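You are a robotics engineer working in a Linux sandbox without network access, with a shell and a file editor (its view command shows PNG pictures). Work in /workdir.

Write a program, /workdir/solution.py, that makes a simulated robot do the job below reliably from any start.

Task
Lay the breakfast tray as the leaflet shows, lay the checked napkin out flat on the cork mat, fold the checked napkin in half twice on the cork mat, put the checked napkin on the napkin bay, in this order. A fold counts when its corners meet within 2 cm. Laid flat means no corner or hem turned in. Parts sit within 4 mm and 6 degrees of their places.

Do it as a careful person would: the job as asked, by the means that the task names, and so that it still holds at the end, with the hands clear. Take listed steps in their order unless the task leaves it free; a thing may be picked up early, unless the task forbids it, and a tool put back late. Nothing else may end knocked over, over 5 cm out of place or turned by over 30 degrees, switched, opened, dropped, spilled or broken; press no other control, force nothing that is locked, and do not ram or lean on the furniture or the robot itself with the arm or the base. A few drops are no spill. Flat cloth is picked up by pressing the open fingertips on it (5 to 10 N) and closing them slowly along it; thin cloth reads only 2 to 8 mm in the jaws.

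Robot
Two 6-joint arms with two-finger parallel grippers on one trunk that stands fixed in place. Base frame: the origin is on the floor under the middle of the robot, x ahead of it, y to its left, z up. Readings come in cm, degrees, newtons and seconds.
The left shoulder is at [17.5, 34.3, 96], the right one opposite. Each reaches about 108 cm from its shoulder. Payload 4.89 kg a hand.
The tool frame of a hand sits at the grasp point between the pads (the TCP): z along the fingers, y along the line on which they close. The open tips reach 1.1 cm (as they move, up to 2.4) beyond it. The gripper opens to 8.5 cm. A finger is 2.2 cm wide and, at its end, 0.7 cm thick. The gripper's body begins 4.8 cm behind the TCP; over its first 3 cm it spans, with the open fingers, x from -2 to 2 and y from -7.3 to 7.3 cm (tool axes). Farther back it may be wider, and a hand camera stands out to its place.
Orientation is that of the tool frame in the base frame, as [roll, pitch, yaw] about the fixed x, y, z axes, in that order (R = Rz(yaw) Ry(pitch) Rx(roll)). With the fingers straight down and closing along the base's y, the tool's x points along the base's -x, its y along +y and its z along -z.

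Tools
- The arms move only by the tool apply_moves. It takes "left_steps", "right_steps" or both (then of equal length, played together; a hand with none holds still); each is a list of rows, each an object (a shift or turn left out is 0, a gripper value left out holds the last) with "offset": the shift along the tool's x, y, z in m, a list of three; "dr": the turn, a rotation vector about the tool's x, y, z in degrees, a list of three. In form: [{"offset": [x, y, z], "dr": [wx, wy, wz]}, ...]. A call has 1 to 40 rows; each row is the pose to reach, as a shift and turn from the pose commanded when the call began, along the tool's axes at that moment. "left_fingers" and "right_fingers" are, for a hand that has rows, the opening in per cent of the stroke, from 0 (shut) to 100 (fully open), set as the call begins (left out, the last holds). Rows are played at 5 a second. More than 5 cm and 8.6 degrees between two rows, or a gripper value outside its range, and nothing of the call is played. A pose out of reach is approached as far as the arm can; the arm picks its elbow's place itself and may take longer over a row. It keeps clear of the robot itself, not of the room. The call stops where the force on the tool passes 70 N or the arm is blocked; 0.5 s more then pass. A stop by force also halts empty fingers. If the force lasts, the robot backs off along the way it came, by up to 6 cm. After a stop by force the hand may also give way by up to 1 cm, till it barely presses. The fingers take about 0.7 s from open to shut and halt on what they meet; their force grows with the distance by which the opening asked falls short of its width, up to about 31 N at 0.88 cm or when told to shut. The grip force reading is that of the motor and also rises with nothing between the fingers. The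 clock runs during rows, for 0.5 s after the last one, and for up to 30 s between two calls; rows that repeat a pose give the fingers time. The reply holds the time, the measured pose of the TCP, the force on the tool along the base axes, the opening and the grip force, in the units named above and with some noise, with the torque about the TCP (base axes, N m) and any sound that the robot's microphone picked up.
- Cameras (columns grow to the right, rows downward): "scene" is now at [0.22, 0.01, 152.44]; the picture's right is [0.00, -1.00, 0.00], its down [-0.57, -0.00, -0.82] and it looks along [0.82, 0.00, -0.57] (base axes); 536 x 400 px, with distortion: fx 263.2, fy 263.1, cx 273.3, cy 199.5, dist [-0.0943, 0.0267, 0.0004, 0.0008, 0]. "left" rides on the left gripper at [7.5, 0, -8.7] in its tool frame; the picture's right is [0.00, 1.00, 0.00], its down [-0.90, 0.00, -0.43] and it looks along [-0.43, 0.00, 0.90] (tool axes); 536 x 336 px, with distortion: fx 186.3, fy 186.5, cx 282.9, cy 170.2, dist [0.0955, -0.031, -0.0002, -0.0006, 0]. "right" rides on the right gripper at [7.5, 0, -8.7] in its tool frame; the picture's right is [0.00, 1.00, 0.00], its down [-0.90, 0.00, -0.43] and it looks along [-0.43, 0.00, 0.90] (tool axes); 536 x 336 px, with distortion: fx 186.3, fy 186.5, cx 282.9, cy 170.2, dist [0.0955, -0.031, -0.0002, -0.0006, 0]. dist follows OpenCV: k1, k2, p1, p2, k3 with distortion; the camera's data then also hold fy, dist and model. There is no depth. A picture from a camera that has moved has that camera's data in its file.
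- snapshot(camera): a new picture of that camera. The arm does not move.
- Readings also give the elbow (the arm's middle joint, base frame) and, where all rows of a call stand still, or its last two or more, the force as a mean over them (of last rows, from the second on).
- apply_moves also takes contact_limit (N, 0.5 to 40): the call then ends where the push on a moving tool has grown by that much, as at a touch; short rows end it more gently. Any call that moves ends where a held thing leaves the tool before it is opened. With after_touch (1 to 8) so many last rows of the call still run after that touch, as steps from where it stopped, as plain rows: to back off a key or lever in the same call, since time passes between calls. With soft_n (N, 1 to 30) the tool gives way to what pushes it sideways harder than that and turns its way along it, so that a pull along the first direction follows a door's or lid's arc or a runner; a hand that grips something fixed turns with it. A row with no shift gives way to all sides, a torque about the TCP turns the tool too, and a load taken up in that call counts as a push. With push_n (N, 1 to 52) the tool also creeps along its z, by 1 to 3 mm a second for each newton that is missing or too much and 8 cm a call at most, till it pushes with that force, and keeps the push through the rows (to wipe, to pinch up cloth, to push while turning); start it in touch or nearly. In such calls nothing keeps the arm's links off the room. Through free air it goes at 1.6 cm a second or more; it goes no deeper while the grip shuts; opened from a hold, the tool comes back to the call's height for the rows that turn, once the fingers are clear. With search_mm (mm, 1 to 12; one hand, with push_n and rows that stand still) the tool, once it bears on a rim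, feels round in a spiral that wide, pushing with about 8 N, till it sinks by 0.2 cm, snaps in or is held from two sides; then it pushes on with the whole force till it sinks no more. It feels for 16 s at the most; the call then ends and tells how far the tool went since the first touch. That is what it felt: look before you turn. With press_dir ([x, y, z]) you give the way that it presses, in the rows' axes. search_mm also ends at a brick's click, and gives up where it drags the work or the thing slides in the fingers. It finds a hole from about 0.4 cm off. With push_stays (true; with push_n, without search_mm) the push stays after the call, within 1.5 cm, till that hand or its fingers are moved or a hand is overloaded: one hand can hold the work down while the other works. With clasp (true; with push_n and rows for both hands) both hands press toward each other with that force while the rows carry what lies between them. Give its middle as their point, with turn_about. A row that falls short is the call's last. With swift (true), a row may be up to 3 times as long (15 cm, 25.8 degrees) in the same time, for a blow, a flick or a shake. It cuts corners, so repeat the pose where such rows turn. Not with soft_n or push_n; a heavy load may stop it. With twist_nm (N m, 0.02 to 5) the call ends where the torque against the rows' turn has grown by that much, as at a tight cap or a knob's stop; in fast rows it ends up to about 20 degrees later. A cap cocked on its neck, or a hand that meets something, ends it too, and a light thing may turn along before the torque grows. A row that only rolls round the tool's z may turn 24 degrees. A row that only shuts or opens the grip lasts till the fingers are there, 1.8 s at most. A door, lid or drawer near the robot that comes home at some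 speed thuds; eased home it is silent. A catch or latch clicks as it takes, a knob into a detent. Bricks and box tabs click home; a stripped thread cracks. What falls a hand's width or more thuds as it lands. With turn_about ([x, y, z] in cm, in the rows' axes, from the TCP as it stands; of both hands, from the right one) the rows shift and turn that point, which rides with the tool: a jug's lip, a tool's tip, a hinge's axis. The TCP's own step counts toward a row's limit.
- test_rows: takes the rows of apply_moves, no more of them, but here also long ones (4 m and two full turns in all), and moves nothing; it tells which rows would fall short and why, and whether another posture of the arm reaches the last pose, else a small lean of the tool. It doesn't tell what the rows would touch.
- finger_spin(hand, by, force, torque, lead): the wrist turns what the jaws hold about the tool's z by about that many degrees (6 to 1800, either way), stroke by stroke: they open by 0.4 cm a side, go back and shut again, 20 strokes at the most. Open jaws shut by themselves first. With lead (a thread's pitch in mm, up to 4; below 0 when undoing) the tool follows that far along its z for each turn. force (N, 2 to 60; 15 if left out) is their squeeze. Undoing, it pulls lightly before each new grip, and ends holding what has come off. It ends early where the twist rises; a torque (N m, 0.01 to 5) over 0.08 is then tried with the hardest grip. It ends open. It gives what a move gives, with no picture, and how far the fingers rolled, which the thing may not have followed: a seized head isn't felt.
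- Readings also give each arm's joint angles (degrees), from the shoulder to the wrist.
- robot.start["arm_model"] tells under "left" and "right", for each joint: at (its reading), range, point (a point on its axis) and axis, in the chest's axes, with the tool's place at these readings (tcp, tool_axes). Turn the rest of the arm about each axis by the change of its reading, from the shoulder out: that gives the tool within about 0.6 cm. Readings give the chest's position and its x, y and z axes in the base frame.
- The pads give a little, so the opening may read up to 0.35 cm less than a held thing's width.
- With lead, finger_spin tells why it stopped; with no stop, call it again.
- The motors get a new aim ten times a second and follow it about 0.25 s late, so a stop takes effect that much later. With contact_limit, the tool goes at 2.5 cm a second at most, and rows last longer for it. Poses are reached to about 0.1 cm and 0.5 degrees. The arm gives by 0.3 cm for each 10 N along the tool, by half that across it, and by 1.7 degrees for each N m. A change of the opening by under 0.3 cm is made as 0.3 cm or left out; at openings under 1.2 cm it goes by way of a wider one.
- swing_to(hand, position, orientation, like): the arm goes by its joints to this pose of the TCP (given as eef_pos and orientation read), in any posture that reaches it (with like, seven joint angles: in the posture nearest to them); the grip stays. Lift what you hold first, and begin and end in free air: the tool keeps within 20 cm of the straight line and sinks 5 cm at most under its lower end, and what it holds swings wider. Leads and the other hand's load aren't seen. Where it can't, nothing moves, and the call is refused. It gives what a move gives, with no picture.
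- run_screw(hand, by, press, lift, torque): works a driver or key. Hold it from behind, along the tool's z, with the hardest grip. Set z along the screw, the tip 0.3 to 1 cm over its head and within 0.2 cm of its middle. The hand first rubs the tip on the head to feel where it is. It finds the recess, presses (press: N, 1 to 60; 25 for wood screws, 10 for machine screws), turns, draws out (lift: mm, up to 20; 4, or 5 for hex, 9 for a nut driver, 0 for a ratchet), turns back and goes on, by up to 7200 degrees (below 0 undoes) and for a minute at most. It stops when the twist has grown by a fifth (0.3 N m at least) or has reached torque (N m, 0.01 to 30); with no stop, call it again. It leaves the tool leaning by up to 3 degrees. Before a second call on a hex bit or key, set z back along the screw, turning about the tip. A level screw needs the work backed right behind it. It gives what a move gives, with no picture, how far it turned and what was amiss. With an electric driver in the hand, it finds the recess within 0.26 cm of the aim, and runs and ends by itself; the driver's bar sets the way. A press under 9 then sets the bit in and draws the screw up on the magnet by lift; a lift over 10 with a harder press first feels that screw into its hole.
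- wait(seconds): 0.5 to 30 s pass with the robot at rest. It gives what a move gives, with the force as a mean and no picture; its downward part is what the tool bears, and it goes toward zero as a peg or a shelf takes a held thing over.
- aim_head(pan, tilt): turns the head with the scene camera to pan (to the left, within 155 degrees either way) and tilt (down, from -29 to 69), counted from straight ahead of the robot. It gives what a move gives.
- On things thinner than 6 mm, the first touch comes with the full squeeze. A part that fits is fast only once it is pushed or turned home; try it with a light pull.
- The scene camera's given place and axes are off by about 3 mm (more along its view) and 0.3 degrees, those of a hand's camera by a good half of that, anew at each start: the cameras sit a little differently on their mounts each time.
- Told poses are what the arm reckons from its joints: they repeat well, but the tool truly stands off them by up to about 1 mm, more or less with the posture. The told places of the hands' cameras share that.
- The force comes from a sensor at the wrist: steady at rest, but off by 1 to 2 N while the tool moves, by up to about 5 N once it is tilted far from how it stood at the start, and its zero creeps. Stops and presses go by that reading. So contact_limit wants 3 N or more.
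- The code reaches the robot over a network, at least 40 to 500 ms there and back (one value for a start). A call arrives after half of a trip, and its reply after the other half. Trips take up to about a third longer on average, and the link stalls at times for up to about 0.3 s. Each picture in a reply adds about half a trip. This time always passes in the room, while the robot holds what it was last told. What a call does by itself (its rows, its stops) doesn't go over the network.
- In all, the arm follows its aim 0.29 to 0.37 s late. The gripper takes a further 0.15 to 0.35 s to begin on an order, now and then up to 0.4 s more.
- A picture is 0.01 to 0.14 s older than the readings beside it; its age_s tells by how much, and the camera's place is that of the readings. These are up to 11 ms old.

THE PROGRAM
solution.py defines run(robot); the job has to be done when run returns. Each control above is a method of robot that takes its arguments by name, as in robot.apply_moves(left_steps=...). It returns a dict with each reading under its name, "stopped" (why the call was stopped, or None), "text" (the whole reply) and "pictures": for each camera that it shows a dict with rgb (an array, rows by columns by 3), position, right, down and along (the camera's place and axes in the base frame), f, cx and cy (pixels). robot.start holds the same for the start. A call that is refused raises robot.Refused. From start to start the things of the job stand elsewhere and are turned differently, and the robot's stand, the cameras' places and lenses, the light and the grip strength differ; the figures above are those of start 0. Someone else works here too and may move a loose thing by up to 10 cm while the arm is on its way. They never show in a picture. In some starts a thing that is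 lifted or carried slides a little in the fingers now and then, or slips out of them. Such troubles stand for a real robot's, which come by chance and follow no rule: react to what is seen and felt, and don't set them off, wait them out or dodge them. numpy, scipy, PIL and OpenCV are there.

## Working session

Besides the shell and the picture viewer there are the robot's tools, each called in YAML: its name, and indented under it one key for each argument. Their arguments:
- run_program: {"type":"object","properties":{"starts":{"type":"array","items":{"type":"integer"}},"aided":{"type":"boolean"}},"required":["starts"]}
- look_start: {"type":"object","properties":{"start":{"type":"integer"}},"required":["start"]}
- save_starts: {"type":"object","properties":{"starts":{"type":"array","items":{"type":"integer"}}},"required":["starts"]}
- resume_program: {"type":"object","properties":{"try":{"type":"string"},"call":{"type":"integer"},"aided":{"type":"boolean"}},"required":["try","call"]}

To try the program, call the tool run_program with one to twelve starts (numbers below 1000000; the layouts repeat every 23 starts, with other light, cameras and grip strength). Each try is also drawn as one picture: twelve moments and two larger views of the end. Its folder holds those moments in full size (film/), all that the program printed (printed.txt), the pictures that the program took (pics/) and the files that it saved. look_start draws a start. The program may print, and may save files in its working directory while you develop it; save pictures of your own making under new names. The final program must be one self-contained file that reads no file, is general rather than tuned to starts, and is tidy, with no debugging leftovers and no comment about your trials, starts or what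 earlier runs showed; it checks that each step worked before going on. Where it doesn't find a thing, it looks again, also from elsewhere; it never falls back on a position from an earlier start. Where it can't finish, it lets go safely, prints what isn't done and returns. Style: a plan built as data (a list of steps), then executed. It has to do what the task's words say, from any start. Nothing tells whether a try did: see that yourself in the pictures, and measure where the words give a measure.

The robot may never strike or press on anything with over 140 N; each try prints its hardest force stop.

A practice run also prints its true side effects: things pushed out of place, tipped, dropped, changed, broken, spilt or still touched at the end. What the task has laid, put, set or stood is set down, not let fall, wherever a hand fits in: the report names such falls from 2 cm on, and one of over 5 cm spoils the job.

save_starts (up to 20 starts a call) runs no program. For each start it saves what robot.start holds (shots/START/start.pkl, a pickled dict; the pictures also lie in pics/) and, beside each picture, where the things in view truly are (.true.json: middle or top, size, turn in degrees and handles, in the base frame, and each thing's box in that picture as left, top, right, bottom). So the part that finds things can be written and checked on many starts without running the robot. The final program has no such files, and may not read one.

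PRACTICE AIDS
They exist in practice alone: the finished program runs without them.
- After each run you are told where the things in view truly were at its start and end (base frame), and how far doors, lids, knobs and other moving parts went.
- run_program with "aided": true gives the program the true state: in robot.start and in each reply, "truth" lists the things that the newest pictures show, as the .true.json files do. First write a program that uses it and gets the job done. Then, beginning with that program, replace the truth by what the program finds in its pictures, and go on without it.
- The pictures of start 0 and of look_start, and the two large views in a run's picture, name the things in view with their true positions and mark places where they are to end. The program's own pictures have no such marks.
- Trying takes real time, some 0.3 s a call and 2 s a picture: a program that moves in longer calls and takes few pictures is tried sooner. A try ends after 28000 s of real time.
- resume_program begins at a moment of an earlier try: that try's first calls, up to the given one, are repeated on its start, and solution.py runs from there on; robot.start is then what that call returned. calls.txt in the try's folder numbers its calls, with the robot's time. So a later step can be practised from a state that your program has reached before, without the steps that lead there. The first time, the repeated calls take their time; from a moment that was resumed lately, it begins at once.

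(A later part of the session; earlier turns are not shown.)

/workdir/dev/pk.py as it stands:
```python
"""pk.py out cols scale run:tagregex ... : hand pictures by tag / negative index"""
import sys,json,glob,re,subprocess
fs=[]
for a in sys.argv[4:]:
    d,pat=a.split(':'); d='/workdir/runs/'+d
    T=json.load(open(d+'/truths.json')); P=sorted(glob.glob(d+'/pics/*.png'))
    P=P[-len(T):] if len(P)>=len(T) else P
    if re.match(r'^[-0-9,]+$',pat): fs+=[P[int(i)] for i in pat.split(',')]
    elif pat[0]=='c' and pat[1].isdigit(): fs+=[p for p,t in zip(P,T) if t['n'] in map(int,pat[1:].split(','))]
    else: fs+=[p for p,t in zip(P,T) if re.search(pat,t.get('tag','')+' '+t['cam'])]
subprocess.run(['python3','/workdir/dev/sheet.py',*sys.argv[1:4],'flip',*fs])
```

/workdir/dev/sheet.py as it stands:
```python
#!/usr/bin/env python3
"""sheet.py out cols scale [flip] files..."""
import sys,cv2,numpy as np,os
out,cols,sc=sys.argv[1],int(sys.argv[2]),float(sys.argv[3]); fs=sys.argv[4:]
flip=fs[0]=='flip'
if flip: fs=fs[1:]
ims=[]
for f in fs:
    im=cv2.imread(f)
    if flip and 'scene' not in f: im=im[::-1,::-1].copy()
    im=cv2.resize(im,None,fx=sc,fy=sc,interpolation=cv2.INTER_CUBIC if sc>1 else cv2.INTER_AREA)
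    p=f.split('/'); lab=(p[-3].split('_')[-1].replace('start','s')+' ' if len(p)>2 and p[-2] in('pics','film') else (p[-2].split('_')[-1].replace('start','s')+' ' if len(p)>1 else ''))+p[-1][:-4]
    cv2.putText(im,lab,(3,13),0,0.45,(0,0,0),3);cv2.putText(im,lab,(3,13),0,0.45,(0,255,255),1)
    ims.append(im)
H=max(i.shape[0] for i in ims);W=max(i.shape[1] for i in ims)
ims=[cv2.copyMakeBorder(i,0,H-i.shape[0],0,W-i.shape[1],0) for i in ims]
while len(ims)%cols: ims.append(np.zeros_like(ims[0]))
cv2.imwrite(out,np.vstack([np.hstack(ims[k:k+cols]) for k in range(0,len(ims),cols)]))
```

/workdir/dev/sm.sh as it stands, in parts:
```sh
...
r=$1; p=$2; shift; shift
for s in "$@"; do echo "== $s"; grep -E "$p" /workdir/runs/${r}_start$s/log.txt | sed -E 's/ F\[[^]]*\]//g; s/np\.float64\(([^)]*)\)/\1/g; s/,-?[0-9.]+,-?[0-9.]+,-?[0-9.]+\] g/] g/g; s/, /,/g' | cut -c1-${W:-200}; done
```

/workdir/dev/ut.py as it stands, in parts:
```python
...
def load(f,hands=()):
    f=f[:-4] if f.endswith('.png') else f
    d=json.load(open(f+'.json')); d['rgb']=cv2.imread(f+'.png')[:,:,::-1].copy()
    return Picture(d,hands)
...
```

```bash
cd /workdir/dev; for s in 236 245; do echo == $s; sed -n '/DONE lay the napkin/,/TROUBLE/p' ../runs/049_start$s/log.txt | head -22 | sed -E 's/, /,/g; s/ \[\[.*//' | cut -c1-220; done; echo; for s in 230 232 243; do sed -n '/DONE lay the napkin/,/laid/p' ../runs/049_start$s/log.txt | grep -E "pushed|pinched" | sed -E 's/, /,/g; s/ \[\[.*//' | cut -c1-220; done
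```

```text
== 236
[360.1 c172] DONE lay the napkin out flat: 
[365.6 c175] SEE planar 43.9 3d 43.9 963 2.3 [-0.6  0.2 -0.  -0.1] [0.4 0.2 0.7 0.3] [70.9  0.1] [ 72.2 -30.9]: 
[372.4 c178] line [86.64,-2.31] [0.45,0.02]
[372.4 c179] line [87.62,-26.89] [0.17,0.01]
[377.0 c181] pushed: l [87.1,-1.3,76.4,-87.7,1.9,-0.0] F[0.4,0.3,7.7] g3.45/0.8 | r [88.0,-27.8,76.5,92.2,2.1,-0.1] F[-0.9,0.6,7.3] g3.48/1.4
[379.5 c182] shut: l [87.1,-1.3,76.4,-87.7,2.0,-0.0] F[-1.6,0.5,7.0] g0.0/19.1 | r [88.0,-27.9,76.5,92.2,2.2,-0.1] F[-1.2,0.4,6.4] g0.0/21.1
[380.6 c183] pinched: l [87.1,-1.3,77.5,-87.7,1.9,-0.0] F[0.1,0.6,0.1] g0.0/19.3 | r [88.0,-27.8,77.6,92.2,2.1,-0.1] F[0.0,0.2,-0.5] g0.0/20.9
[382.2 c185] line [86.64,-2.31] [0.06,0.0]
[382.2 c186] line [87.62,-26.89] [0.08,0.0]
[386.9 c188] pushed: l [86.7,-1.3,76.4,-87.7,2.0,0.4] F[0.0,0.6,6.8] g3.45/0.8 | r [87.8,-27.9,76.4,92.2,1.9,-0.1] F[-0.2,-0.1,8.3] g3.45/1.4
[389.3 c189] shut: l [86.7,-1.4,76.5,-87.7,2.1,0.4] F[-0.8,0.7,6.6] g0.17/25.8 | r [87.8,-27.9,76.5,92.2,1.9,-0.2] F[-1.1,0.0,6.7] g0.0/20.7
[390.4 c190] pinched: l [86.7,-1.3,77.6,-87.7,2.0,0.4] F[0.2,0.4,-0.4] g0.17/26.2 | r [87.8,-27.9,77.6,92.2,1.9,-0.1] F[0.6,0.6,-0.9] g0.0/20.5
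[392.1 c192] line [87.62,-26.89] [-0.45,-0.02]
[395.7 c194] pushed: r [87.4,-27.9,76.4,92.6,1.8,-0.1] F[0.4,0.3,7.0] g3.48/0.6
[398.1 c195] shut: r [87.4,-27.9,76.5,92.6,1.9,-0.2] F[-0.8,-0.1,7.0] g0.0/21.0
[399.2 c196] pinched: r [87.3,-27.9,77.6,92.6,1.9,-0.1] F[0.6,-0.2,-0.2] g0.0/21.2
[399.2 c196] TROUBLE fold the napkin in half the fingers do not catch the cloth
[625.2 c303] DONE lay the napkin out flat: 
[631.0 c306] SEE planar 43.9 3d 43.9 963 0.6 [-0.4 -0.1  0.2 -0.4] [-0.2  0.2  0.7  0.4] [72.1  1.5] [ 72.4 -29.8]: 
[637.5 c309] line [87.68,-1.74] [0.25,0.0]
[637.5 c310] line [87.94,-26.34] [-0.04,-0.0]
[642.3 c312] pushed: l [88.1,-0.8,76.5,-89.3,4.1,0.1] F[-0.9,0.8,7.1] g3.48/0.3 | r [88.1,-27.4,76.5,90.6,4.1,-0.4] F[-0.3,0.4,6.9] g3.48/0.9
== 245
[303.0 c156] DONE lay the napkin out flat: 
[308.4 c159] SEE planar 43.4 3d 43.4 958 0.0 [-0.6 -0.3 -0.   0. ] [-0.3  0.3  0.5 -0.2] [71.3  1.2] [ 70.9 -29.8]: 
[316.2 c162] line [86.49,-1.74] [0.62,0.0]
[316.2 c163] line [86.49,-26.34] [0.52,0.0]
[320.2 c165] pushed: l [87.2,-0.7,76.5,-90.0,1.5,-0.2] F[0.3,-0.3,6.8] g3.44/0.2 | r [87.1,-27.3,76.5,90.1,1.9,-0.1] F[-0.7,-0.2,6.8] g3.48/1.2
[326.7 c166] shut: l [87.1,-0.8,76.5,-90.0,1.6,-0.2] F[-0.6,0.5,6.8] g0.15/0.4 | r [87.1,-27.4,76.5,90.0,2.0,-0.3] F[-0.7,0.0,5.4] g0.0/26.6
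[328.2 c167] pinched: l [87.1,-0.8,77.6,-90.0,1.9,-0.2] F[-0.4,-0.5,0.2] g0.0/28.2 | r [87.1,-27.4,77.7,90.0,2.0,-0.2] F[0.2,0.1,0.3] g0.0/25.9
[329.7 c169] line [86.49,-1.74] [0.06,0.0]
[329.7 c170] line [86.49,-26.34] [0.23,0.0]
[333.1 c172] pushed: l [86.6,-0.7,76.5,-90.0,1.9,0.2] F[-0.3,-0.3,7.6] g3.4/1.1 | r [86.8,-27.4,76.5,90.0,1.7,0.0] F[-0.4,-0.4,7.3] g3.44/1.2
[335.4 c173] shut: l [86.6,-0.8,76.5,-90.0,2.0,0.3] F[-0.6,0.2,6.0] g0.0/28.2 | r [86.8,-27.4,76.5,90.0,2.1,-0.2] F[-1.7,0.0,7.3] g0.0/25.0
[336.4 c174]    stop: stopped in row 1 (left hand): the held thing left the tool; the commanded pose is now the measured one
[336.4 c174] pinched: l [86.5,-0.8,77.5,-90.0,1.8,0.2] F[-0.1,-0.5,0.7] g0.0/28.5 | r [86.8,-27.4,77.6,90.0,2.1,-0.1] F[0.4,-0.1,-0.2] g0.0/25.6
[337.9 c176] line [86.49,-1.74] [-0.16,0.0]
[337.9 c177] line [86.49,-26.34] [-0.09,0.0]
[341.3 c179] pushed: l [86.4,-0.7,76.4,-90.0,1.6,0.1] F[-0.6,0.2,6.6] g3.4/0.8 | r [86.5,-27.4,76.5,90.0,1.8,-0.1] F[-0.4,-0.2,7.0] g3.4/1.0
[343.9 c180] shut: l [86.4,-0.8,76.5,-90.0,1.7,0.1] F[-1.5,0.5,7.9] g0.0/28.4 | r [86.5,-27.4,76.5,90.0,2.5,-0.1] F[0.8,-0.3,6.8] g0.0/28.7
[344.9 c181] pinched: l [86.3,-0.8,77.4,-90.0,1.6,0.1] F[0.1,-0.1,-0.1] g0.0/28.3 | r [86.5,-27.4,77.6,90.0,2.2,-0.1] F[-0.1,-0.2,-0.2] g0.0/27.8
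[344.9 c181] TROUBLE fold the napkin in half the fingers do not catch the cloth
[480.2 c254] DONE lay the napkin out flat: 
[485.6 c257] SEE planar 43.3 3d 43.3 959 -2.5 [-0.7 -0.6  0.5  0. ] [0.3 0.5 0.6 0.4] [72.7  2.6] [ 71.3 -28.9]: 
[491.7 c260] line [88.11,-1.48] [0.28,-0.01]

[336.2 c164] pushed: l [82.3,3.2,76.4,-89.0,0.1,0.1] F[-1.4,0.5,8.4] g3.41/0.3 | r [82.5,-23.3,76.5,90.3,0.3,0.2] F[-0.5,0.2,7.7] g3.41/0.6
[340.5 c166] pinched: l [82.3,3.2,77.6,-89.0,-0.1,0.1] F[-0.3,0.1,0.6] g0.19/22.8 | r [82.5,-23.3,77.7,90.3,-0.2,-0.0] F[-0.1,0.2,0.2] g0.19/23.1
[332.2 c170] pushed: l [82.2,3.9,76.4,-87.3,0.1,0.2] F[0.0,0.3,6.4] g3.43/0.5 | r [83.4,-22.8,76.4,93.0,0.0,0.0] F[-0.7,0.3,7.4] g3.43/0.9
[339.8 c172] pinched: l [82.2,3.9,77.7,-87.3,-0.2,0.2] F[0.8,0.3,1.0] g0.2/25.2 | r [83.4,-22.8,77.6,93.0,0.0,0.0] F[0.0,0.3,-0.2] g0.2/3.8
[355.5 c179] pushed: l [83.0,8.4,76.4,-91.2,0.0,0.2] F[-1.5,1.0,8.5] g3.4/1.1 | r [82.1,-18.2,76.4,89.0,0.3,-0.4] F[-0.8,-0.1,8.3] g3.48/1.0
[360.0 c181] pinched: l [83.0,8.4,77.5,-91.1,-0.1,-0.1] F[0.3,0.1,-0.3] g0.2/25.6 | r [82.0,-18.2,77.5,89.0,-0.2,-0.3] F[0.2,1.0,-0.6] g0.2/25.8
```

```bash
cd /workdir/dev; for s in 230 231 232 233 234 235 237 243 248 249; do echo == $s; grep -E "\] (hem|at face|taken|B )" ../runs/049_start$s/log.txt | sed -E 's/ F\[[^]]*\]//g; s/, /,/g; s/ \[\[.*//; s/^\[[0-9.]+ c[0-9]+\] //; s/[lr] \[[^]]*\]//g; s/: +g[0-9.\/]+ \| +g[0-9.\/]+$//' | tr '\n' ';' | cut -c1-900; echo; done
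```

```text
== 230
hem [4.2,0.64] 1.9;hem [-0.03,-0.05] 0.2;at face -0.39 True;taken;B [66.68  8.91] [65.63 -6.65] depth 2.21: ;hem [6.65,4.45] -1.0;hem [-0.34,0.07] -0.9;at face -0.41 True:  g4.63/0.5;taken:  g0.31/22.7;

== 231
hem [4.33,-0.62] 1.3;hem [-0.07,0.08] -0.1;at face 0.08 True;taken;B [66.97  8.33] [66.34 -7.65] depth 1.80: ;hem [6.28,4.95] -3.2;hem [1.75,-0.29] -0.3;hem [-0.36,0.08] 0.1;at face 0.46 True:  g4.64/0.3;taken:  g0.15/38.0;

== 232
hem [3.89,2.3] 3.5;hem [1.1,0.15] 3.3;hem [0.18,-0.08] 1.7;at face 0.05 True;taken;B [67.25  8.74] [67.04 -7.1 ] depth 1.55: ;hem [6.69,5.02] -2.0;hem [-0.05,-0.16] 0.1;at face 0.06 True:  g4.65/0.5;taken:  g0.33/24.8;

== 233
hem [4.37,-0.34] 1.9;hem [-0.02,-0.02] 0.1;at face 0.02 True;taken;B [67.32  3.03] [ 66.9  -12.88] depth 1.77: ;hem [6.86,3.89] -1.4;hem [-0.33,-0.02] -0.6;at face -0.02 True:  g4.62/0.1;taken:  g0.31/27.9;

== 234
hem [4.25,-0.5] 1.9;hem [-0.04,0.08] -0.6;at face 0.27 True;taken;B [67.08  7.5 ] [66.66 -8.55] depth 1.51: ;hem [6.01,3.43] -2.1;hem [-0.3,-0.22] 0.0;at face 0.30 True:  g4.62/0.0;taken:  g0.3/42.1;

== 235
hem [4.12,-0.11] 1.2;hem [0.33,-0.13] 0.4;at face 0.23 True;taken;B [66.97  8.41] [66.34 -7.5 ] depth 1.20: ;hem [6.0,4.54] -2.6;hem [1.89,-0.1] -1.1;hem [4.07,0.71] 1.9;hem [0.05,-0.31] 1.4;at face 0.17 True;taken;B [66.13  7.95] [65.5  -7.54] depth 1.56: ;hem [5.34,3.97] -1.0;hem [-0.15,-0.13] -0.2;at face 0.17 True:  g4.62/0.1;taken:  g0.27/43.9;

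== 237
hem [4.1,-0.68] 1.6;hem [0.11,0.01] -0.2;at face 0.13 True;taken;B [67.39  4.22] [ 66.83 -11.48] depth 1.50: ;hem [6.47,5.27] -3.6;hem [-0.39,-0.34] 0.0;at face 0.13 True:  g4.64/0.1;taken:  g0.28/29.7;

== 243
hem [4.31,0.09] 1.9;hem [-0.06,-0.04] 0.2;at face 0.39 True;taken;B [67.64  7.94] [67.15 -7.06] depth 1.44: ;hem [6.36,3.52] -2.4;hem [-0.29,-0.37] 0.0;at face 0.36 True:  g4.64/0.1;taken:  g0.28/25.5;

== 248
hem [4.35,-0.6] 1.9;hem [1.93,-0.0] 0.2;hem [-0.0,-0.04] 0.3;at face 0.52 True;taken;hem [-1.94,-0.05] 0.3;hem [1.35,-0.05] 0.2;hem [0.14,-0.01] 0.1;at face 0.46 True;taken;hem [-1.79,-0.02] 0.2;hem [1.41,-0.1] 0.3;hem [0.09,0.02] -0.3;at face 0.51 True;taken;hem [4.53,-0.88] 2.6;hem [-0.18,-0.02] 0.4;at face 0.34 True;taken;B [67.15  8.1 ] [67.08 -7.88] depth 1.64: ;hem [5.81,4.37] -3.8;hem [-0.34,-0.33] 0.3;at face 0.31 True:  g4.6/0.3;taken:  g0.27/23.6;

== 249
hem [4.13,-0.68] 2.8;hem [0.0,-0.01] -0.2;at face 0.36 True;taken;B [66.59  3.11] [ 65.96 -12.73] depth 1.44: ;hem [5.35,4.31] -3.9;hem [-0.19,-0.2] 0.0;at face 0.30 True:  g4.65/0.1;taken:  g0.28/33.5;
```

```bash
cd /workdir/dev; grep -E "\] (at face|scooped|taken|TROUBLE)" ../runs/049_start248/log.txt | sed -n '3,6p' | sed -E 's/, /,/g' | cut -c1-330; grep -E "\] (SEE|at face|scooped|taken|in bay)" ../runs/049_start231/log.txt | tail -6| sed -E 's/, /,/g' | cut -c1-330;  grep -E "\] (SEE|at face|scooped|taken|laid|B |let go)" ../runs/049_start230/log.txt | tail -13| head -8 | sed -E 's/, /,/g; s/ F\[[^]]*\]//g' | cut -c1-300; python3 - <<'EOF'
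import json,glob
for s in (248,231,230,232):
    T=json.load(open(f'/workdir/runs/049_start{s}/truths.json')); print(s,[(t['n'],t['cam']) for t in T if t.get('tag')=='taken'])
EOF
```

```text
[480.8 c259] at face 0.52 True: l [60.1,5.9,74.2,-100.1,78.4,-16.9] F[0.2,-2.4,-2.0] g4.64/0.0 | r [60.1,-6.0,74.3,100.0,78.5,16.9] F[-3.3,-0.1,1.1] g4.6/0.1 [[61.7,7.8,70.4],[89.1,7.5,74.5],[89.2,7.6,74.5],[62.3,7.9,70.2]] 0.45
[483.7 c260] scooped: l [59.8,6.0,76.6,-100.2,78.5,-16.9] F[1.3,-2.3,-1.5] g4.64/0.1 | r [59.8,-6.1,76.5,100.0,78.1,16.9] F[-1.9,-0.5,0.8] g4.6/0.1 [[61.1,8.2,71.8],[89.1,7.5,74.5],[89.2,7.6,74.5],[62.5,7.6,70.4]] 0.46
[486.1 c263] taken: l [59.1,5.9,74.9,-100.0,78.5,-16.9] F[1.4,-2.3,-1.6] g0.0/17.6 | r [59.0,-6.0,75.0,100.1,78.6,17.1] F[-2.1,-0.8,1.4] g0.0/19.0 [[60.8,7.8,70.5],[89.1,7.5,74.5],[89.2,7.6,74.5],[62.5,7.5,70.5]] 0.46
[486.1 c263] TROUBLE fold the napkin in half again the napkin is not in the fingers
[491.6 c250] SEE planar 0.4 3d 0.9 182 -0.3 [-0.1 -4.5 -0.3 -4.5] [0.2 0.1 0.  0.1] [63.9  3. ] [ 63.9 -12.4]:  [[60.1,2.9,74.3],[60.3,3.0,74.4],[60.3,2.6,73.6],[60.4,2.9,74.4]] 0.25
[502.3 c258] SEE planar 1.1 3d 1.4 186 0.1 [-0.1 -3.9 -0.4 -3.9] [0.3 0.2 0.4 0.1] [61.2  3.1] [ 61.2 -12.2]:  [[60.1,3.0,70.7],[60.1,3.2,70.8],[61.1,2.8,70.2],[60.1,3.1,71.1]] 0.21
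[510.2 c260] at face 0.46 True: l [60.1,1.4,74.2,-90.1,79.9,-0.3] F[-1.9,3.0,1.4] g4.64/0.3 [[61.8,3.1,70.4],[61.9,3.4,70.2],[62.1,2.8,70.1],[61.8,3.2,70.7]] 0.2
[513.2 c261] scooped: l [59.8,1.4,76.5,-90.1,80.0,-0.3] F[-0.1,2.8,1.1] g4.64/0.0 [[61.0,3.2,70.6],[61.0,3.2,70.4],[62.0,2.8,70.1],[61.6,3.3,73.0]] 0.21
[515.6 c263] taken: l [59.0,1.4,75.0,-89.5,80.1,0.4] F[-0.3,2.6,2.8] g0.15/38.0 [[60.0,3.7,70.9],[60.2,3.7,70.7],[61.4,3.4,70.1],[61.0,1.5,73.1]] 0.2
[525.6 c266] in bay: l [69.3,27.8,78.0,-105.1,32.5,10.6] F[-1.3,2.6,2.7] g0.15/37.4 [[71.3,10.4,75.7],[70.9,10.0,75.9],[70.7,10.7,75.4],[69.7,29.6,74.7]] 0.27
[392.7 c191] SEE planar 29.7 3d 29.8 458 0.2 [-0.5 -1.2 -0.1 -1.9] [-0.   1.3 -0.1  0.3] [60.3  7.9] [61.6 -7.7]:  [[62.0,7.5,71.7],[90.8,7.8,74.1],[90.7,7.7,74.5],[61.1,7.2,71.9]] 0.49
[404.0 c194] at face -0.39 True: l [60.2,6.0,74.2,-100.4,78.3,-17.1] g4.61/0.1 | r [60.2,-6.0,74.3,100.3,78.2,17.0] g4.61/0.1 [[62.0,7.7,71.9],[90.8,7.8,74.1],[90.7,7.7,74.5],[61.0,7.2,71.9]] 0.48
[407.1 c195] scooped: l [59.9,6.0,76.6,-100.0,78.3,-17.2] g4.61/0.1 | r [59.9,-6.0,76.6,99.9,78.8,17.1] g4.61/0.0 [[62.0,7.7,73.8],[90.8,7.8,74.1],[90.7,7.7,74.5],[60.7,7.2,74.1]] 0.49
[409.5 c198] taken: l [59.3,6.0,74.9,-100.0,78.7,-16.8] g0.24/23.1 | r [59.2,-6.1,74.9,100.3,78.4,17.0] g0.17/22.3 [[62.2,7.5,74.3],[90.8,7.8,74.1],[90.7,7.7,74.5],[60.4,7.2,74.7]] 0.49
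[420.2 c202] B [66.68  8.91] [65.63 -6.65] depth 2.21:  [[77.4,7.6,80.8],[67.2,8.5,75.1],[67.1,9.1,74.1],[76.7,7.2,82.3]] 0.3
[423.9 c203] laid: l [66.9,7.1,76.9,-100.4,52.9,-17.9] g0.24/23.1 | r [66.1,-4.8,77.0,92.3,55.2,10.0] g0.17/22.4 [[69.5,8.4,75.1],[67.2,8.6,75.1],[67.1,9.1,74.1],[68.0,8.1,76.2]] 0.25
[427.8 c205] let go: l [61.4,8.9,80.8,-100.4,52.9,-17.9] g1.85/0.1 | r [60.4,-5.9,80.9,92.3,55.2,10.0] g1.75/0.1 [[69.3,8.4,74.5],[67.1,8.6,75.1],[67.0,9.2,74.1],[67.6,8.1,75.4]] 0.26
[441.4 c212] SEE planar 2.4 3d 2.5 242 -1.0 [ 0.4 -0.7 -0.5 -0.5] [0.1 0.1 0.2 0.6] [66.9  8.8] [65.9 -6.4]:  [[69.3,8.4,74.5],[67.1,8.6,75.1],[67.0,9.2,74.1],[67.6,8.1,75.4]] 0.26
248 [(262, 'left'), (263, 'right'), (290, 'left'), (291, 'right'), (318, 'left'), (319, 'right'), (763, 'left'), (764, 'right'), (791, 'left')]
231 [(227, 'left'), (228, 'right'), (263, 'left')]
230 [(197, 'left'), (198, 'right'), (225, 'left')]
232 [(211, 'left'), (212, 'right'), (239, 'left')]
```

```bash
cd /workdir/dev; for s in 230 248 235 243 233; do echo == $s; tac ../runs/049_start$s/log.txt | sed '/\] STRIP/q' | tac | grep -E "\] (STRIP|SEE|scooped|taken|laid|B |let go)" | head -9 | sed -E 's/^\[[0-9.]+ c([0-9]+)\] ([A-Za-z]+).*(\[\[.*\]\]).*/\1 \2 \3/; s/, /,/g' ; done; python3 pk.py /tmp/a.png 2 1.5 049_start230:c191,197,198,212
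```

```text
== 230
175 STRIP [[63.7,-23.8,74.1],[63.8,7.6,74.1],[63.7,7.5,74.6],[63.9,-23.6,74.2]]
183 SEE [[63.6,8.3,74.1],[94.7,9.5,74.1],[94.6,9.4,74.6],[63.8,8.2,74.2]]
191 SEE [[62.0,7.5,71.7],[90.8,7.8,74.1],[90.7,7.7,74.5],[61.1,7.2,71.9]]
195 scooped [[62.0,7.7,73.8],[90.8,7.8,74.1],[90.7,7.7,74.5],[60.7,7.2,74.1]]
198 taken [[62.2,7.5,74.3],[90.8,7.8,74.1],[90.7,7.7,74.5],[60.4,7.2,74.7]]
202 B [[77.4,7.6,80.8],[67.2,8.5,75.1],[67.1,9.1,74.1],[76.7,7.2,82.3]]
203 laid [[69.5,8.4,75.1],[67.2,8.6,75.1],[67.1,9.1,74.1],[68.0,8.1,76.2]]
205 let [[69.3,8.4,74.5],[67.1,8.6,75.1],[67.0,9.2,74.1],[67.6,8.1,75.4]]
212 SEE [[69.3,8.4,74.5],[67.1,8.6,75.1],[67.0,9.2,74.1],[67.6,8.1,75.4]]
== 248
741 STRIP [[64.5,14.3,74.9],[65.5,-16.3,74.7],[64.8,-16.8,74.1],[64.6,14.5,74.9]]
749 SEE [[95.1,8.0,74.8],[64.6,6.0,74.7],[64.2,6.6,74.1],[95.3,7.9,74.8]]
757 SEE [[90.8,7.7,74.9],[60.3,6.9,73.5],[61.1,7.4,72.0],[91.0,7.5,74.9]]
761 scooped [[90.8,7.7,74.9],[60.5,6.8,75.9],[61.8,7.1,74.0],[91.0,7.5,74.9]]
764 taken [[90.8,7.7,74.9],[60.2,6.7,74.8],[61.2,7.4,74.6],[91.0,7.5,74.9]]
768 B [[68.0,8.0,74.6],[77.3,6.7,82.6],[77.7,7.5,81.8],[67.5,6.4,74.2]]
769 laid [[67.3,8.2,74.6],[67.8,6.9,76.4],[68.5,7.6,75.8],[66.6,6.6,74.1]]
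771 let [[67.3,8.2,74.6],[67.7,7.4,75.4],[68.1,7.9,74.6],[66.4,6.8,74.1]]
778 SEE [[67.3,8.2,74.6],[67.7,7.4,75.4],[68.1,7.9,74.6],[66.4,6.8,74.1]]
== 235
450 STRIP [[64.4,-24.6,74.4],[65.7,-24.1,74.0],[64.3,6.3,74.1],[64.3,6.3,74.1]]
458 SEE [[63.7,8.3,74.4],[63.9,6.8,74.0],[94.3,9.3,74.1],[94.3,9.3,74.2]]
466 SEE [[59.7,7.1,73.0],[60.8,5.6,72.3],[90.5,7.9,74.1],[90.4,7.9,74.2]]
470 scooped [[59.9,7.1,76.0],[60.9,5.6,74.2],[90.5,7.9,74.1],[90.4,7.9,74.2]]
473 taken [[59.8,6.7,74.8],[60.3,5.7,74.7],[90.5,7.9,74.1],[90.4,7.9,74.2]]
477 B [[76.8,6.7,82.9],[77.0,5.7,82.5],[67.0,7.9,75.1],[66.5,7.4,75.2]]
478 laid [[66.5,7.2,76.6],[66.7,6.2,76.3],[66.7,8.1,75.0],[66.2,7.7,75.1]]
480 let [[66.2,7.7,75.0],[66.1,6.7,74.5],[66.5,8.2,74.6],[66.1,7.9,74.6]]
487 SEE [[66.2,7.7,75.0],[66.1,6.7,74.5],[66.5,8.2,74.6],[66.1,7.9,74.6]]
== 243
190 STRIP [[66.5,9.7,74.5],[64.0,-21.3,74.2],[64.5,-21.5,74.1],[64.8,9.7,74.1]]
198 SEE [[95.1,7.1,74.3],[64.4,6.6,74.2],[64.1,6.1,74.1],[94.8,8.9,74.1]]
206 SEE [[91.1,6.0,74.4],[60.1,6.5,73.6],[60.5,6.0,72.6],[90.9,7.8,74.1]]
210 scooped [[91.1,6.0,74.4],[60.2,6.5,74.4],[60.0,6.0,74.3],[90.9,7.8,74.1]]
213 taken [[91.0,6.0,74.4],[60.1,6.3,74.8],[60.0,6.0,74.8],[90.8,7.8,74.1]]
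217 B [[68.0,6.5,74.1],[77.3,6.2,82.6],[77.1,5.8,82.9],[68.7,7.6,75.2]]
218 laid [[67.7,6.8,74.1],[68.0,6.8,76.4],[67.7,6.4,76.4],[68.2,7.6,75.2]]
220 let [[67.7,6.8,74.1],[67.6,7.0,74.4],[67.1,6.5,74.2],[68.1,7.7,75.2]]
227 SEE [[67.7,6.8,74.1],[67.6,7.0,74.4],[67.1,6.5,74.2],[68.1,7.7,75.2]]
== 233
194 STRIP [[64.3,2.6,74.1],[64.4,-28.4,74.7],[64.1,-28.6,74.9],[63.9,2.8,74.2]]
204 SEE [[94.7,3.3,74.1],[64.0,2.0,74.7],[63.8,2.3,74.9],[94.6,3.6,74.1]]
212 SEE [[90.7,2.7,74.1],[61.1,2.3,71.9],[60.0,2.7,72.5],[90.6,3.0,74.1]]
216 scooped [[90.7,2.7,74.1],[60.2,1.5,74.4],[59.7,2.4,75.7],[90.6,3.0,74.1]]
219 taken [[90.7,2.7,74.1],[60.0,1.0,74.8],[59.7,1.9,75.2],[90.6,3.0,74.1]]
223 B [[67.7,2.9,74.3],[76.9,1.5,82.7],[76.7,1.9,83.1],[67.5,3.1,74.2]]
224 laid [[67.7,2.9,74.3],[67.7,1.5,76.3],[67.4,1.9,76.6],[67.5,3.1,74.2]]
226 let [[67.6,3.0,74.2],[67.2,1.9,74.7],[67.0,2.3,74.8],[67.4,3.2,74.1]]
233 SEE [[67.6,3.0,74.2],[67.2,1.9,74.7],[67.0,2.3,74.8],[67.4,3.2,74.1]]
```

View /tmp/a.png

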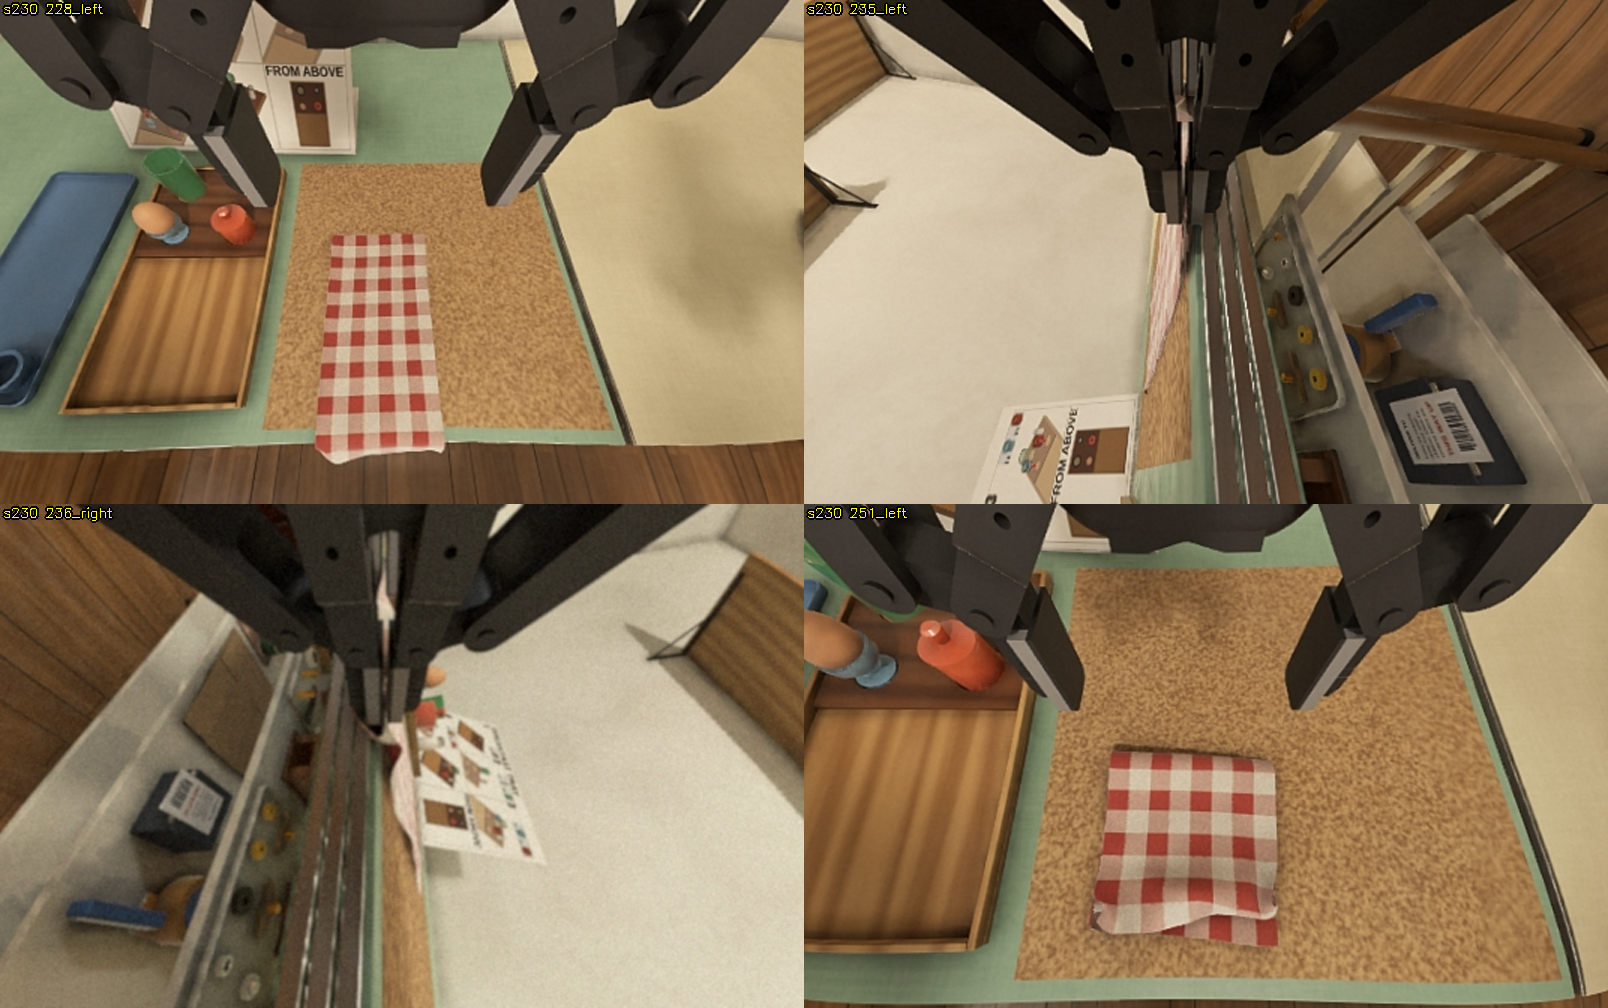

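```bash
cd /workdir/dev; for s in 231 233 237; do echo == $s; grep -B3 -A9 "not between" ../runs/049_start$s/log.txt | grep -E "hover|between|stance" | sed -E 's/, /,/g' | cut -c1-170; done; for s in 235 249; do echo == $s; grep -B4 "does not sit" ../runs/049_start$s/log.txt | sed -E 's/, /,/g; s/ F\[[^]]*\]//g; s/ \[\[.*//' | cut -c1-170; done;  grep -h "sits" ../runs/049_start*/log.txt | awk '{print $NF}' | sort | uniq -c | tr '\n' ' '
```

```text
== 231
[133.8 c69]   hover marmalade pot lid 0.57 [78.21,43.87,74.4,0.0,0.0]
[139.3 c72]   between 0.0 [0.0,0.0,0.0,0.0,0.0]
[139.3 c72] TROUBLE lay the marmalade pot lid on the tray the marmalade pot lid is not between the fingers
[169.7 c90]   stance marmalade pot lid 0.54 [84.2,47.13,74.44,0.0,0.0] 0.54 [84.2,47.13,74.43,-0.11,-0.17] [84.3,47.2,75.8] 0
[177.5 c92]   hover marmalade pot lid 0.54 [84.2,47.15,74.44,0.0,0.0]
[182.7 c95]   between 0.38 [-0.02,-0.06,0.0,0.0,0.0]
== 233
[134.6 c69]   hover marmalade pot lid 0.56 [81.98,35.58,74.4,0.0,0.0]
[140.0 c72]   between 0.0 [0.0,0.0,0.0,0.0,0.0]
[140.0 c72] TROUBLE lay the marmalade pot lid on the tray the marmalade pot lid is not between the fingers
[170.5 c90]   stance marmalade pot lid 0.0 [81.89,34.77,74.07,0.0,0.0] 0.0 [81.76,35.32,75.06,-2.27,-2.92] [90.4,38.1,75.8] 0
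[187.4 c98]   stance marmalade pot lid 0.53 [90.46,38.22,74.36,0.0,0.0] 0.53 [90.45,38.19,74.36,-1.41,0.33] [90.4,38.1,75.8] 0
[195.2 c100]   hover marmalade pot lid 0.55 [90.44,38.2,74.36,0.0,0.0]
[201.4 c103]   between 0.4 [0.0,0.02,0.0,0.0,0.0]
== 237
[82.0 c43]   hover marmalade pot 0.68 [89.92,42.72,74.4,0.0,0.0]
[87.5 c46]   between 0.0 [0.0,0.0,0.0,0.0,0.0]
[87.5 c46] TROUBLE lay the marmalade pot on the tray the marmalade pot is not between the fingers
[119.1 c64]   stance marmalade pot 0.0 [89.83,41.91,74.07,0.0,0.0] 0.18 [87.62,36.41,75.51,-20.82,-74.67] [97.4,38.6,76.6] 0
[137.3 c72]   stance marmalade pot 0.66 [97.31,38.61,74.33,0.0,0.0] 0.66 [97.31,38.61,74.33,0.07,0.03] [97.4,38.6,76.6] 0
[145.7 c74]   hover marmalade pot 0.66 [97.35,38.61,74.33,0.0,0.0]
[151.2 c77]   between 0.54 [0.0,-0.04,0.0,0.0,0.0]
== 235
[66.9 c36]    stop: stopped in row 5 (left hand): the force on the tool changed by as much as was asked; the commanded pose now li
[68.0 c37] touched 1.89: l [99.2,32.4,83.5,-5.7,11.8,-1.6] g5.51/43.6
[72.7 c40]   sits juice glass 0 [0.0,0.0,0.0,0.0,0.0] [99.1,32.1,78.6] 8
[82.4 c46]   stance juice glass 0.46 [98.94,31.95,74.68,0.0,0.0] 0.55 [99.22,32.58,74.78,7.76,-3.22] [99.1,32.1,78.6] 8
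[82.4 c46] TROUBLE lay the juice glass on the tray the juice glass does not sit in its place
== 249
[65.8 c36]    stop: stopped in row 12 (left hand): the force on the tool changed by as much as was asked; the commanded pose now l
[66.9 c37] touched 0.59: l [99.2,22.3,82.2,-12.0,15.8,-3.1] g5.47/33.9
[71.2 c40]   sits juice glass 0 [0.0,0.0,0.0,0.0,0.0] [99.0,22.3,78.6] 8
[80.9 c46]   stance juice glass 0.48 [98.56,22.18,74.79,0.0,0.0] 0.56 [99.3,22.26,74.83,-0.34,-7.68] [99.0,22.3,78.6] 8
[80.9 c46] TROUBLE lay the juice glass on the tray the juice glass does not sit in its place
     65 0       4 1       1 13       3 2       2 8 
```

```bash
cd /workdir/dev; f(){ grep -E "\] (survey|drawn [0-9]|taut|laid [0-9]|TROUBLE|combed|corner|DONE lay the n)" | sed -E 's/^\[[0-9.]+ c([0-9]+)\] /\1 /; s/: +l \[.*\]\]//; s/: +r \[.*\]\]//; s/: +\[\[.*\]\]//; s/, /,/g; s/\[\(.*//; s/np.float64//g; s/\] \[[ 0-9.-]*\]/]/' | cut -c1-80 | tr '\n' ';'; echo; }; echo 248; sed -n '/c320\]/,/DONE lay the napkin/p' ../runs/049_start248/log.txt | f; tac ../runs/049_start248/log.txt | sed '/TROUBLE let go/q' | tac | f; echo 249; cat ../runs/049_start249/log.txt | f; echo 234; cat ../runs/049_start234/log.txt | f
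```

```text
248
320 TROUBLE let go the left arm does not reach [52.  7. 76.];324 survey 388 0.46;335 drawn 294.53 25.58 R 0.87 0 0 19.71 ;351 drawn 349.34 31.18 R 0.79 0 0 13.06 ;358 taut 0.08;359 laid 11.0 0.5;365 survey 498 0.52;376 drawn 368.75 32.33 P 0.94 0 0 29.3 ;392 drawn 332.5 29.99 R 0.72 0 1 24.01 ;397 drawn 318.71 30.33 R 0.72 0 0 26.5 ;404 taut 0.11;405 laid 26.2 0.4;410 survey 402 0.41;421 drawn 423.91 34.01 W 0.99 0 0 26.03 ;428 taut 0.15;429 laid 25.4 0.37;434 survey 428 0.4;445 drawn 398.56 32.36 P 0.97 1 1 28.45 ;457 taut 0.14;458 laid 27.6 0.83;463 survey 875 0.89;465 survey 875 0.89;476 taut 0.12;477 laid 26.6 0.94;482 survey 929 0.96;484 corner 0 [2.29,0.4,0.19] 0.96;487 combed 2.3 0.97;491 corner 0 [1.66,0.42,0.2] 0.97;494 combed 1.7 0.99;498 corner 0 [1.56,0.46,0.19] 0.98;501 combed 1.6 0.98;505 corner 0 [1.54,0.43,0.21] 0.98;507 survey 942 0.98;518 taut 0.1;519 laid 26.7 0.94;524 survey 933 0.97;527 corner 0 [1.11,0.41,0.24] 0.97;529 corner 1 [1.61,0.25,0.36] 0.97;532 combed 1.6 0.98;536 corner 1 [1.39,0.23,0.37] 0.98;540 combed 1.4 0.98;545 corner 1 [1.37,0.22,0.37] 0.98;549 combed 1.4 0.98;554 corner 1 [1.35,0.24,0.38] 0.98;557 survey 937 0.98;568 taut 0.12;569 laid 27.2 0.94;574 survey 936 0.96;576 corner 0 [2.25,0.87,0.23] 0.96;579 combed 2.2 0.97;583 corner 0 [1.12,0.58,0.29] 0.97;585 corner 1 [0.66,0.18,0.26] 0.97;587 corner 3 [1.05,0.38,0.52] 0.97;589 corner 2 [1.43,0.32,0.41] 0.97;592 combed 1.4 0.98;596 corner 2 [1.83,0.32,0.45] 0.98;599 combed 1.8 0.98;603 corner 2 [1.85,0.34,0.39] 0.98;606 combed 1.9 0.98;610 corner 2 [1.83,0.34,0.44] 0.98;612 survey 949 0.98;623 taut 0.12;624 laid 25.4 0.94;629 survey 936 0.97;632 corner 0 [1.09,0.34,0.14] 0.97;634 corner 1 [1.23,0.23,0.45] 0.97;638 combed 1.2 0.98;643 corner 1 [1.23,0.21,0.44] 0.98;647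 combed 1.2 0.98;652 corner 1 [1.19,0.24,0.41] 0.98;656 combed 1.2 0.98;661 corner 1 [1.09,0.25,0.42] 0.98;663 corner 3 [2.8,0.29,0.99] 0.98;666 combed 2.8 0.99;670 corner 3 [1.66,0.26,0.36] 0.99;673 combed 1.7 1.0;677 corner 3 [1.45,0.25,0.36] 0.99;680 combed 1.5 1.0;684 corner 3 [1.31,1.09,0.45] 0.99;686 survey 931 0.99;697 taut 0.11;698 laid 26.7 0.93;700 TROUBLE lay the napkin out flat the napkin does not come to lie flat;705 survey 929 0.96;708 corner 0 [2.78,0.55,0.25] 0.96;711 combed 2.8 0.97;715 corner 0 [1.12,0.53,0.27] 0.97;717 corner 1 [0.65,0.22,0.26] 0.97;719 corner 3 [1.11,0.4,0.52] 0.97;721 corner 2 [0.82,0.3,0.44] 0.97;721 DONE lay the napkin out flat 0.97;
320 TROUBLE let go the left arm does not reach [52.  7. 76.];324 survey 388 0.46;335 drawn 294.53 25.58 R 0.87 0 0 19.71 ;351 drawn 349.34 31.18 R 0.79 0 0 13.06 ;358 taut 0.08;359 laid 11.0 0.5;365 survey 498 0.52;376 drawn 368.75 32.33 P 0.94 0 0 29.3 ;392 drawn 332.5 29.99 R 0.72 0 1 24.01 ;397 drawn 318.71 30.33 R 0.72 0 0 26.5 ;404 taut 0.11;405 laid 26.2 0.4;410 survey 402 0.41;421 drawn 423.91 34.01 W 0.99 0 0 26.03 ;428 taut 0.15;429 laid 25.4 0.37;434 survey 428 0.4;445 drawn 398.56 32.36 P 0.97 1 1 28.45 ;457 taut 0.14;458 laid 27.6 0.83;463 survey 875 0.89;465 survey 875 0.89;476 taut 0.12;477 laid 26.6 0.94;482 survey 929 0.96;484 corner 0 [2.29,0.4,0.19] 0.96;487 combed 2.3 0.97;491 corner 0 [1.66,0.42,0.2] 0.97;494 combed 1.7 0.99;498 corner 0 [1.56,0.46,0.19] 0.98;501 combed 1.6 0.98;505 corner 0 [1.54,0.43,0.21] 0.98;507 survey 942 0.98;518 taut 0.1;519 laid 26.7 0.94;524 survey 933 0.97;527 corner 0 [1.11,0.41,0.24] 0.97;529 corner 1 [1.61,0.25,0.36] 0.97;532 combed 1.6 0.98;536 corner 1 [1.39,0.23,0.37] 0.98;540 combed 1.4 0.98;545 corner 1 [1.37,0.22,0.37] 0.98;549 combed 1.4 0.98;554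 corner 1 [1.35,0.24,0.38] 0.98;557 survey 937 0.98;568 taut 0.12;569 laid 27.2 0.94;574 survey 936 0.96;576 corner 0 [2.25,0.87,0.23] 0.96;579 combed 2.2 0.97;583 corner 0 [1.12,0.58,0.29] 0.97;585 corner 1 [0.66,0.18,0.26] 0.97;587 corner 3 [1.05,0.38,0.52] 0.97;589 corner 2 [1.43,0.32,0.41] 0.97;592 combed 1.4 0.98;596 corner 2 [1.83,0.32,0.45] 0.98;599 combed 1.8 0.98;603 corner 2 [1.85,0.34,0.39] 0.98;606 combed 1.9 0.98;610 corner 2 [1.83,0.34,0.44] 0.98;612 survey 949 0.98;623 taut 0.12;624 laid 25.4 0.94;629 survey 936 0.97;632 corner 0 [1.09,0.34,0.14] 0.97;634 corner 1 [1.23,0.23,0.45] 0.97;638 combed 1.2 0.98;643 corner 1 [1.23,0.21,0.44] 0.98;647 combed 1.2 0.98;652 corner 1 [1.19,0.24,0.41] 0.98;656 combed 1.2 0.98;661 corner 1 [1.09,0.25,0.42] 0.98;663 corner 3 [2.8,0.29,0.99] 0.98;666 combed 2.8 0.99;670 corner 3 [1.66,0.26,0.36] 0.99;673 combed 1.7 1.0;677 corner 3 [1.45,0.25,0.36] 0.99;680 combed 1.5 1.0;684 corner 3 [1.31,1.09,0.45] 0.99;686 survey 931 0.99;697 taut 0.11;698 laid 26.7 0.93;700 TROUBLE lay the napkin out flat the napkin does not come to lie flat;705 survey 929 0.96;708 corner 0 [2.78,0.55,0.25] 0.96;711 combed 2.8 0.97;715 corner 0 [1.12,0.53,0.27] 0.97;717 corner 1 [0.65,0.22,0.26] 0.97;719 corner 3 [1.11,0.4,0.52] 0.97;721 corner 2 [0.82,0.3,0.44] 0.97;721 DONE lay the napkin out flat 0.97;
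249
46 TROUBLE lay the juice glass on the tray the juice glass does not sit in its p;130 survey 162 0.17;143 drawn 377.37 27.7 P 0.68 0 1 23.19 ;148 drawn 355.38 31.52 P 0.68 1 1 28.96 ;155 taut 0.19;156 laid 26.2 0.33;162 survey 346 0.34;173 drawn 229.41 29.5 R 0.98 0 0 28.53 ;188 drawn 298.08 28.52 W 0.87 0 0 26.3 ;195 taut 0.1;196 laid 24.6 0.84;202 survey 843 0.84;213 taut 0.15;214 laid 27.4 0.97;220 survey 976 0.98;223 corner 0 [2.04,0.32,0.31] 0.98;227 combed 2.0 0.99;232 corner 0 [1.39,0.31,0.29] 0.99;236 combed 1.4 0.99;241 corner 0 [1.36,0.31,0.29] 0.99;245 combed 1.4 0.99;250 corner 0 [1.31,0.31,0.27] 0.99;253 survey 979 0.99;264 taut 0.11;265 laid 27.5 0.96;271 survey 979 0.99;274 corner 0 [0.81,0.45,0.27] 0.99;276 corner 1 [0.58,0.42,0.27] 0.99;278 corner 3 [1.13,0.21,0.6] 0.99;280 corner 2 [0.58,0.14,0.16] 0.99;280 DONE lay the napkin out flat 0.99;
234
95 survey 252 0.26;114 drawn 352.97 39.76 R 0.98 0 1 33.77 ;119 drawn 332.7 36.05 R 0.98 0 0 29.5 ;126 taut 0.17;127 laid 29.6 0.3;133 survey 317 0.32;150 drawn 330.19 29.09 W 0.77 1 1 29.06 ;157 taut 0.11;158 laid 28.7 0.97;164 survey 978 0.98;167 corner 0 [1.51,0.33,0.31] 0.98;170 combed 1.5 0.99;174 corner 0 [0.94,0.35,0.29] 0.98;176 corner 1 [0.64,0.52,0.32] 0.98;178 corner 3 [1.65,0.22,3.65] 0.98;181 combed 3.7 0.99;185 corner 3 [0.81,0.16,1.54] 0.99;188 combed 1.5 0.99;192 corner 3 [0.75,0.18,1.54] 0.99;195 combed 1.5 0.99;199 corner 3 [0.76,0.17,1.54] 0.99;201 survey 983 0.99;212 taut 0.1;213 laid 27.4 0.93;219 survey 968 0.98;222 corner 0 [1.62,0.53,0.4] 0.98;225 combed 1.6 0.98;229 corner 0 [0.31,0.61,0.28] 0.98;231 corner 1 [1.09,0.43,0.32] 0.98;233 corner 3 [1.75,0.24,0.62] 0.98;236 combed 1.8 0.99;240 corner 3 [1.12,0.23,0.58] 0.99;242 corner 2 [0.35,0.22,0.13] 0.99;242 DONE lay the napkin out flat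 0.99;
```

```bash
cd /workdir/dev; for s in 230 231 232 233 234 235 237 243 248 249; do echo -n "$s: "; grep -E "\] (taken|laid:|in bay)" ../runs/049_start$s/log.txt | sed -E 's/^\[[0-9.]+ c[0-9]+\] ([a-z]+)[^g]*g([0-9.]+)\/[0-9.]+( \| r [^g]*g([0-9.]+))?.*/\1 \2 \4;/' | tr '\n' ' '; grep "DONE lay the napkin" ../runs/049_start$s/log.txt | awk '{printf " open %s", $NF}'; echo; done; python3 pk.py /tmp/a.png 3 1.0 049_start231:-1 049_start232:-1 049_start243:-2 049_start248:-2 049_start233:-2 049_start230:-2
```

```text
230: laid 0.19 0.19; taken 0.24 0.17; laid 0.24 0.17; taken 0.31 ; in 0.31 ;  open 0.98
231: laid 0.19 0.15; taken 0.19 0.19; laid 0.19 0.19; taken 0.15 ; in 0.15 ;  open 0.98
232: laid 0.2 0.2; taken 0.2 0.2; laid 0.2 0.2; taken 0.33 ; in 0.33 ;  open 0.98
233: laid 0.17 0.2; taken 0.88 0.2; laid 0.2 0.2; taken 0.31 ; in 0.31 ;  open 0.99
234: laid 0.15 0.15; taken 0.18 0.18; laid 0.18 0.18; taken 0.3 ; in 0.3 ;  open 0.99
235: laid 0.17 0.17; taken 0.2 0.2; laid 0.2 0.2; laid 0.17 0.2; taken 0.2 0.17; laid 0.2 0.17; taken 0.27 ; in 0.27 ;  open 1.0 open 0.98
237: laid 0.2 0.16; taken 0.2 0.2; laid 0.2 0.2; taken 0.28 ; in 0.28 ;  open 0.98
243: laid 0.2 0.2; taken 0.2 0.2; laid 0.2 0.2; taken 0.28 ; in 0.28 ;  open 0.97
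248: laid 0.21 0.21; taken 0.0 0.0; taken 0.0 0.0; taken 0.0 0.0; laid 0.21 0.21; taken 0.21 0.21; laid 0.21 0.21; taken 0.27 ; in 0.32 ;  open 0.98 open 0.97
249: laid 0.2 0.15; taken 0.2 0.2; laid 0.2 0.2; taken 0.28 ; in 0.28 ;  open 0.99
```

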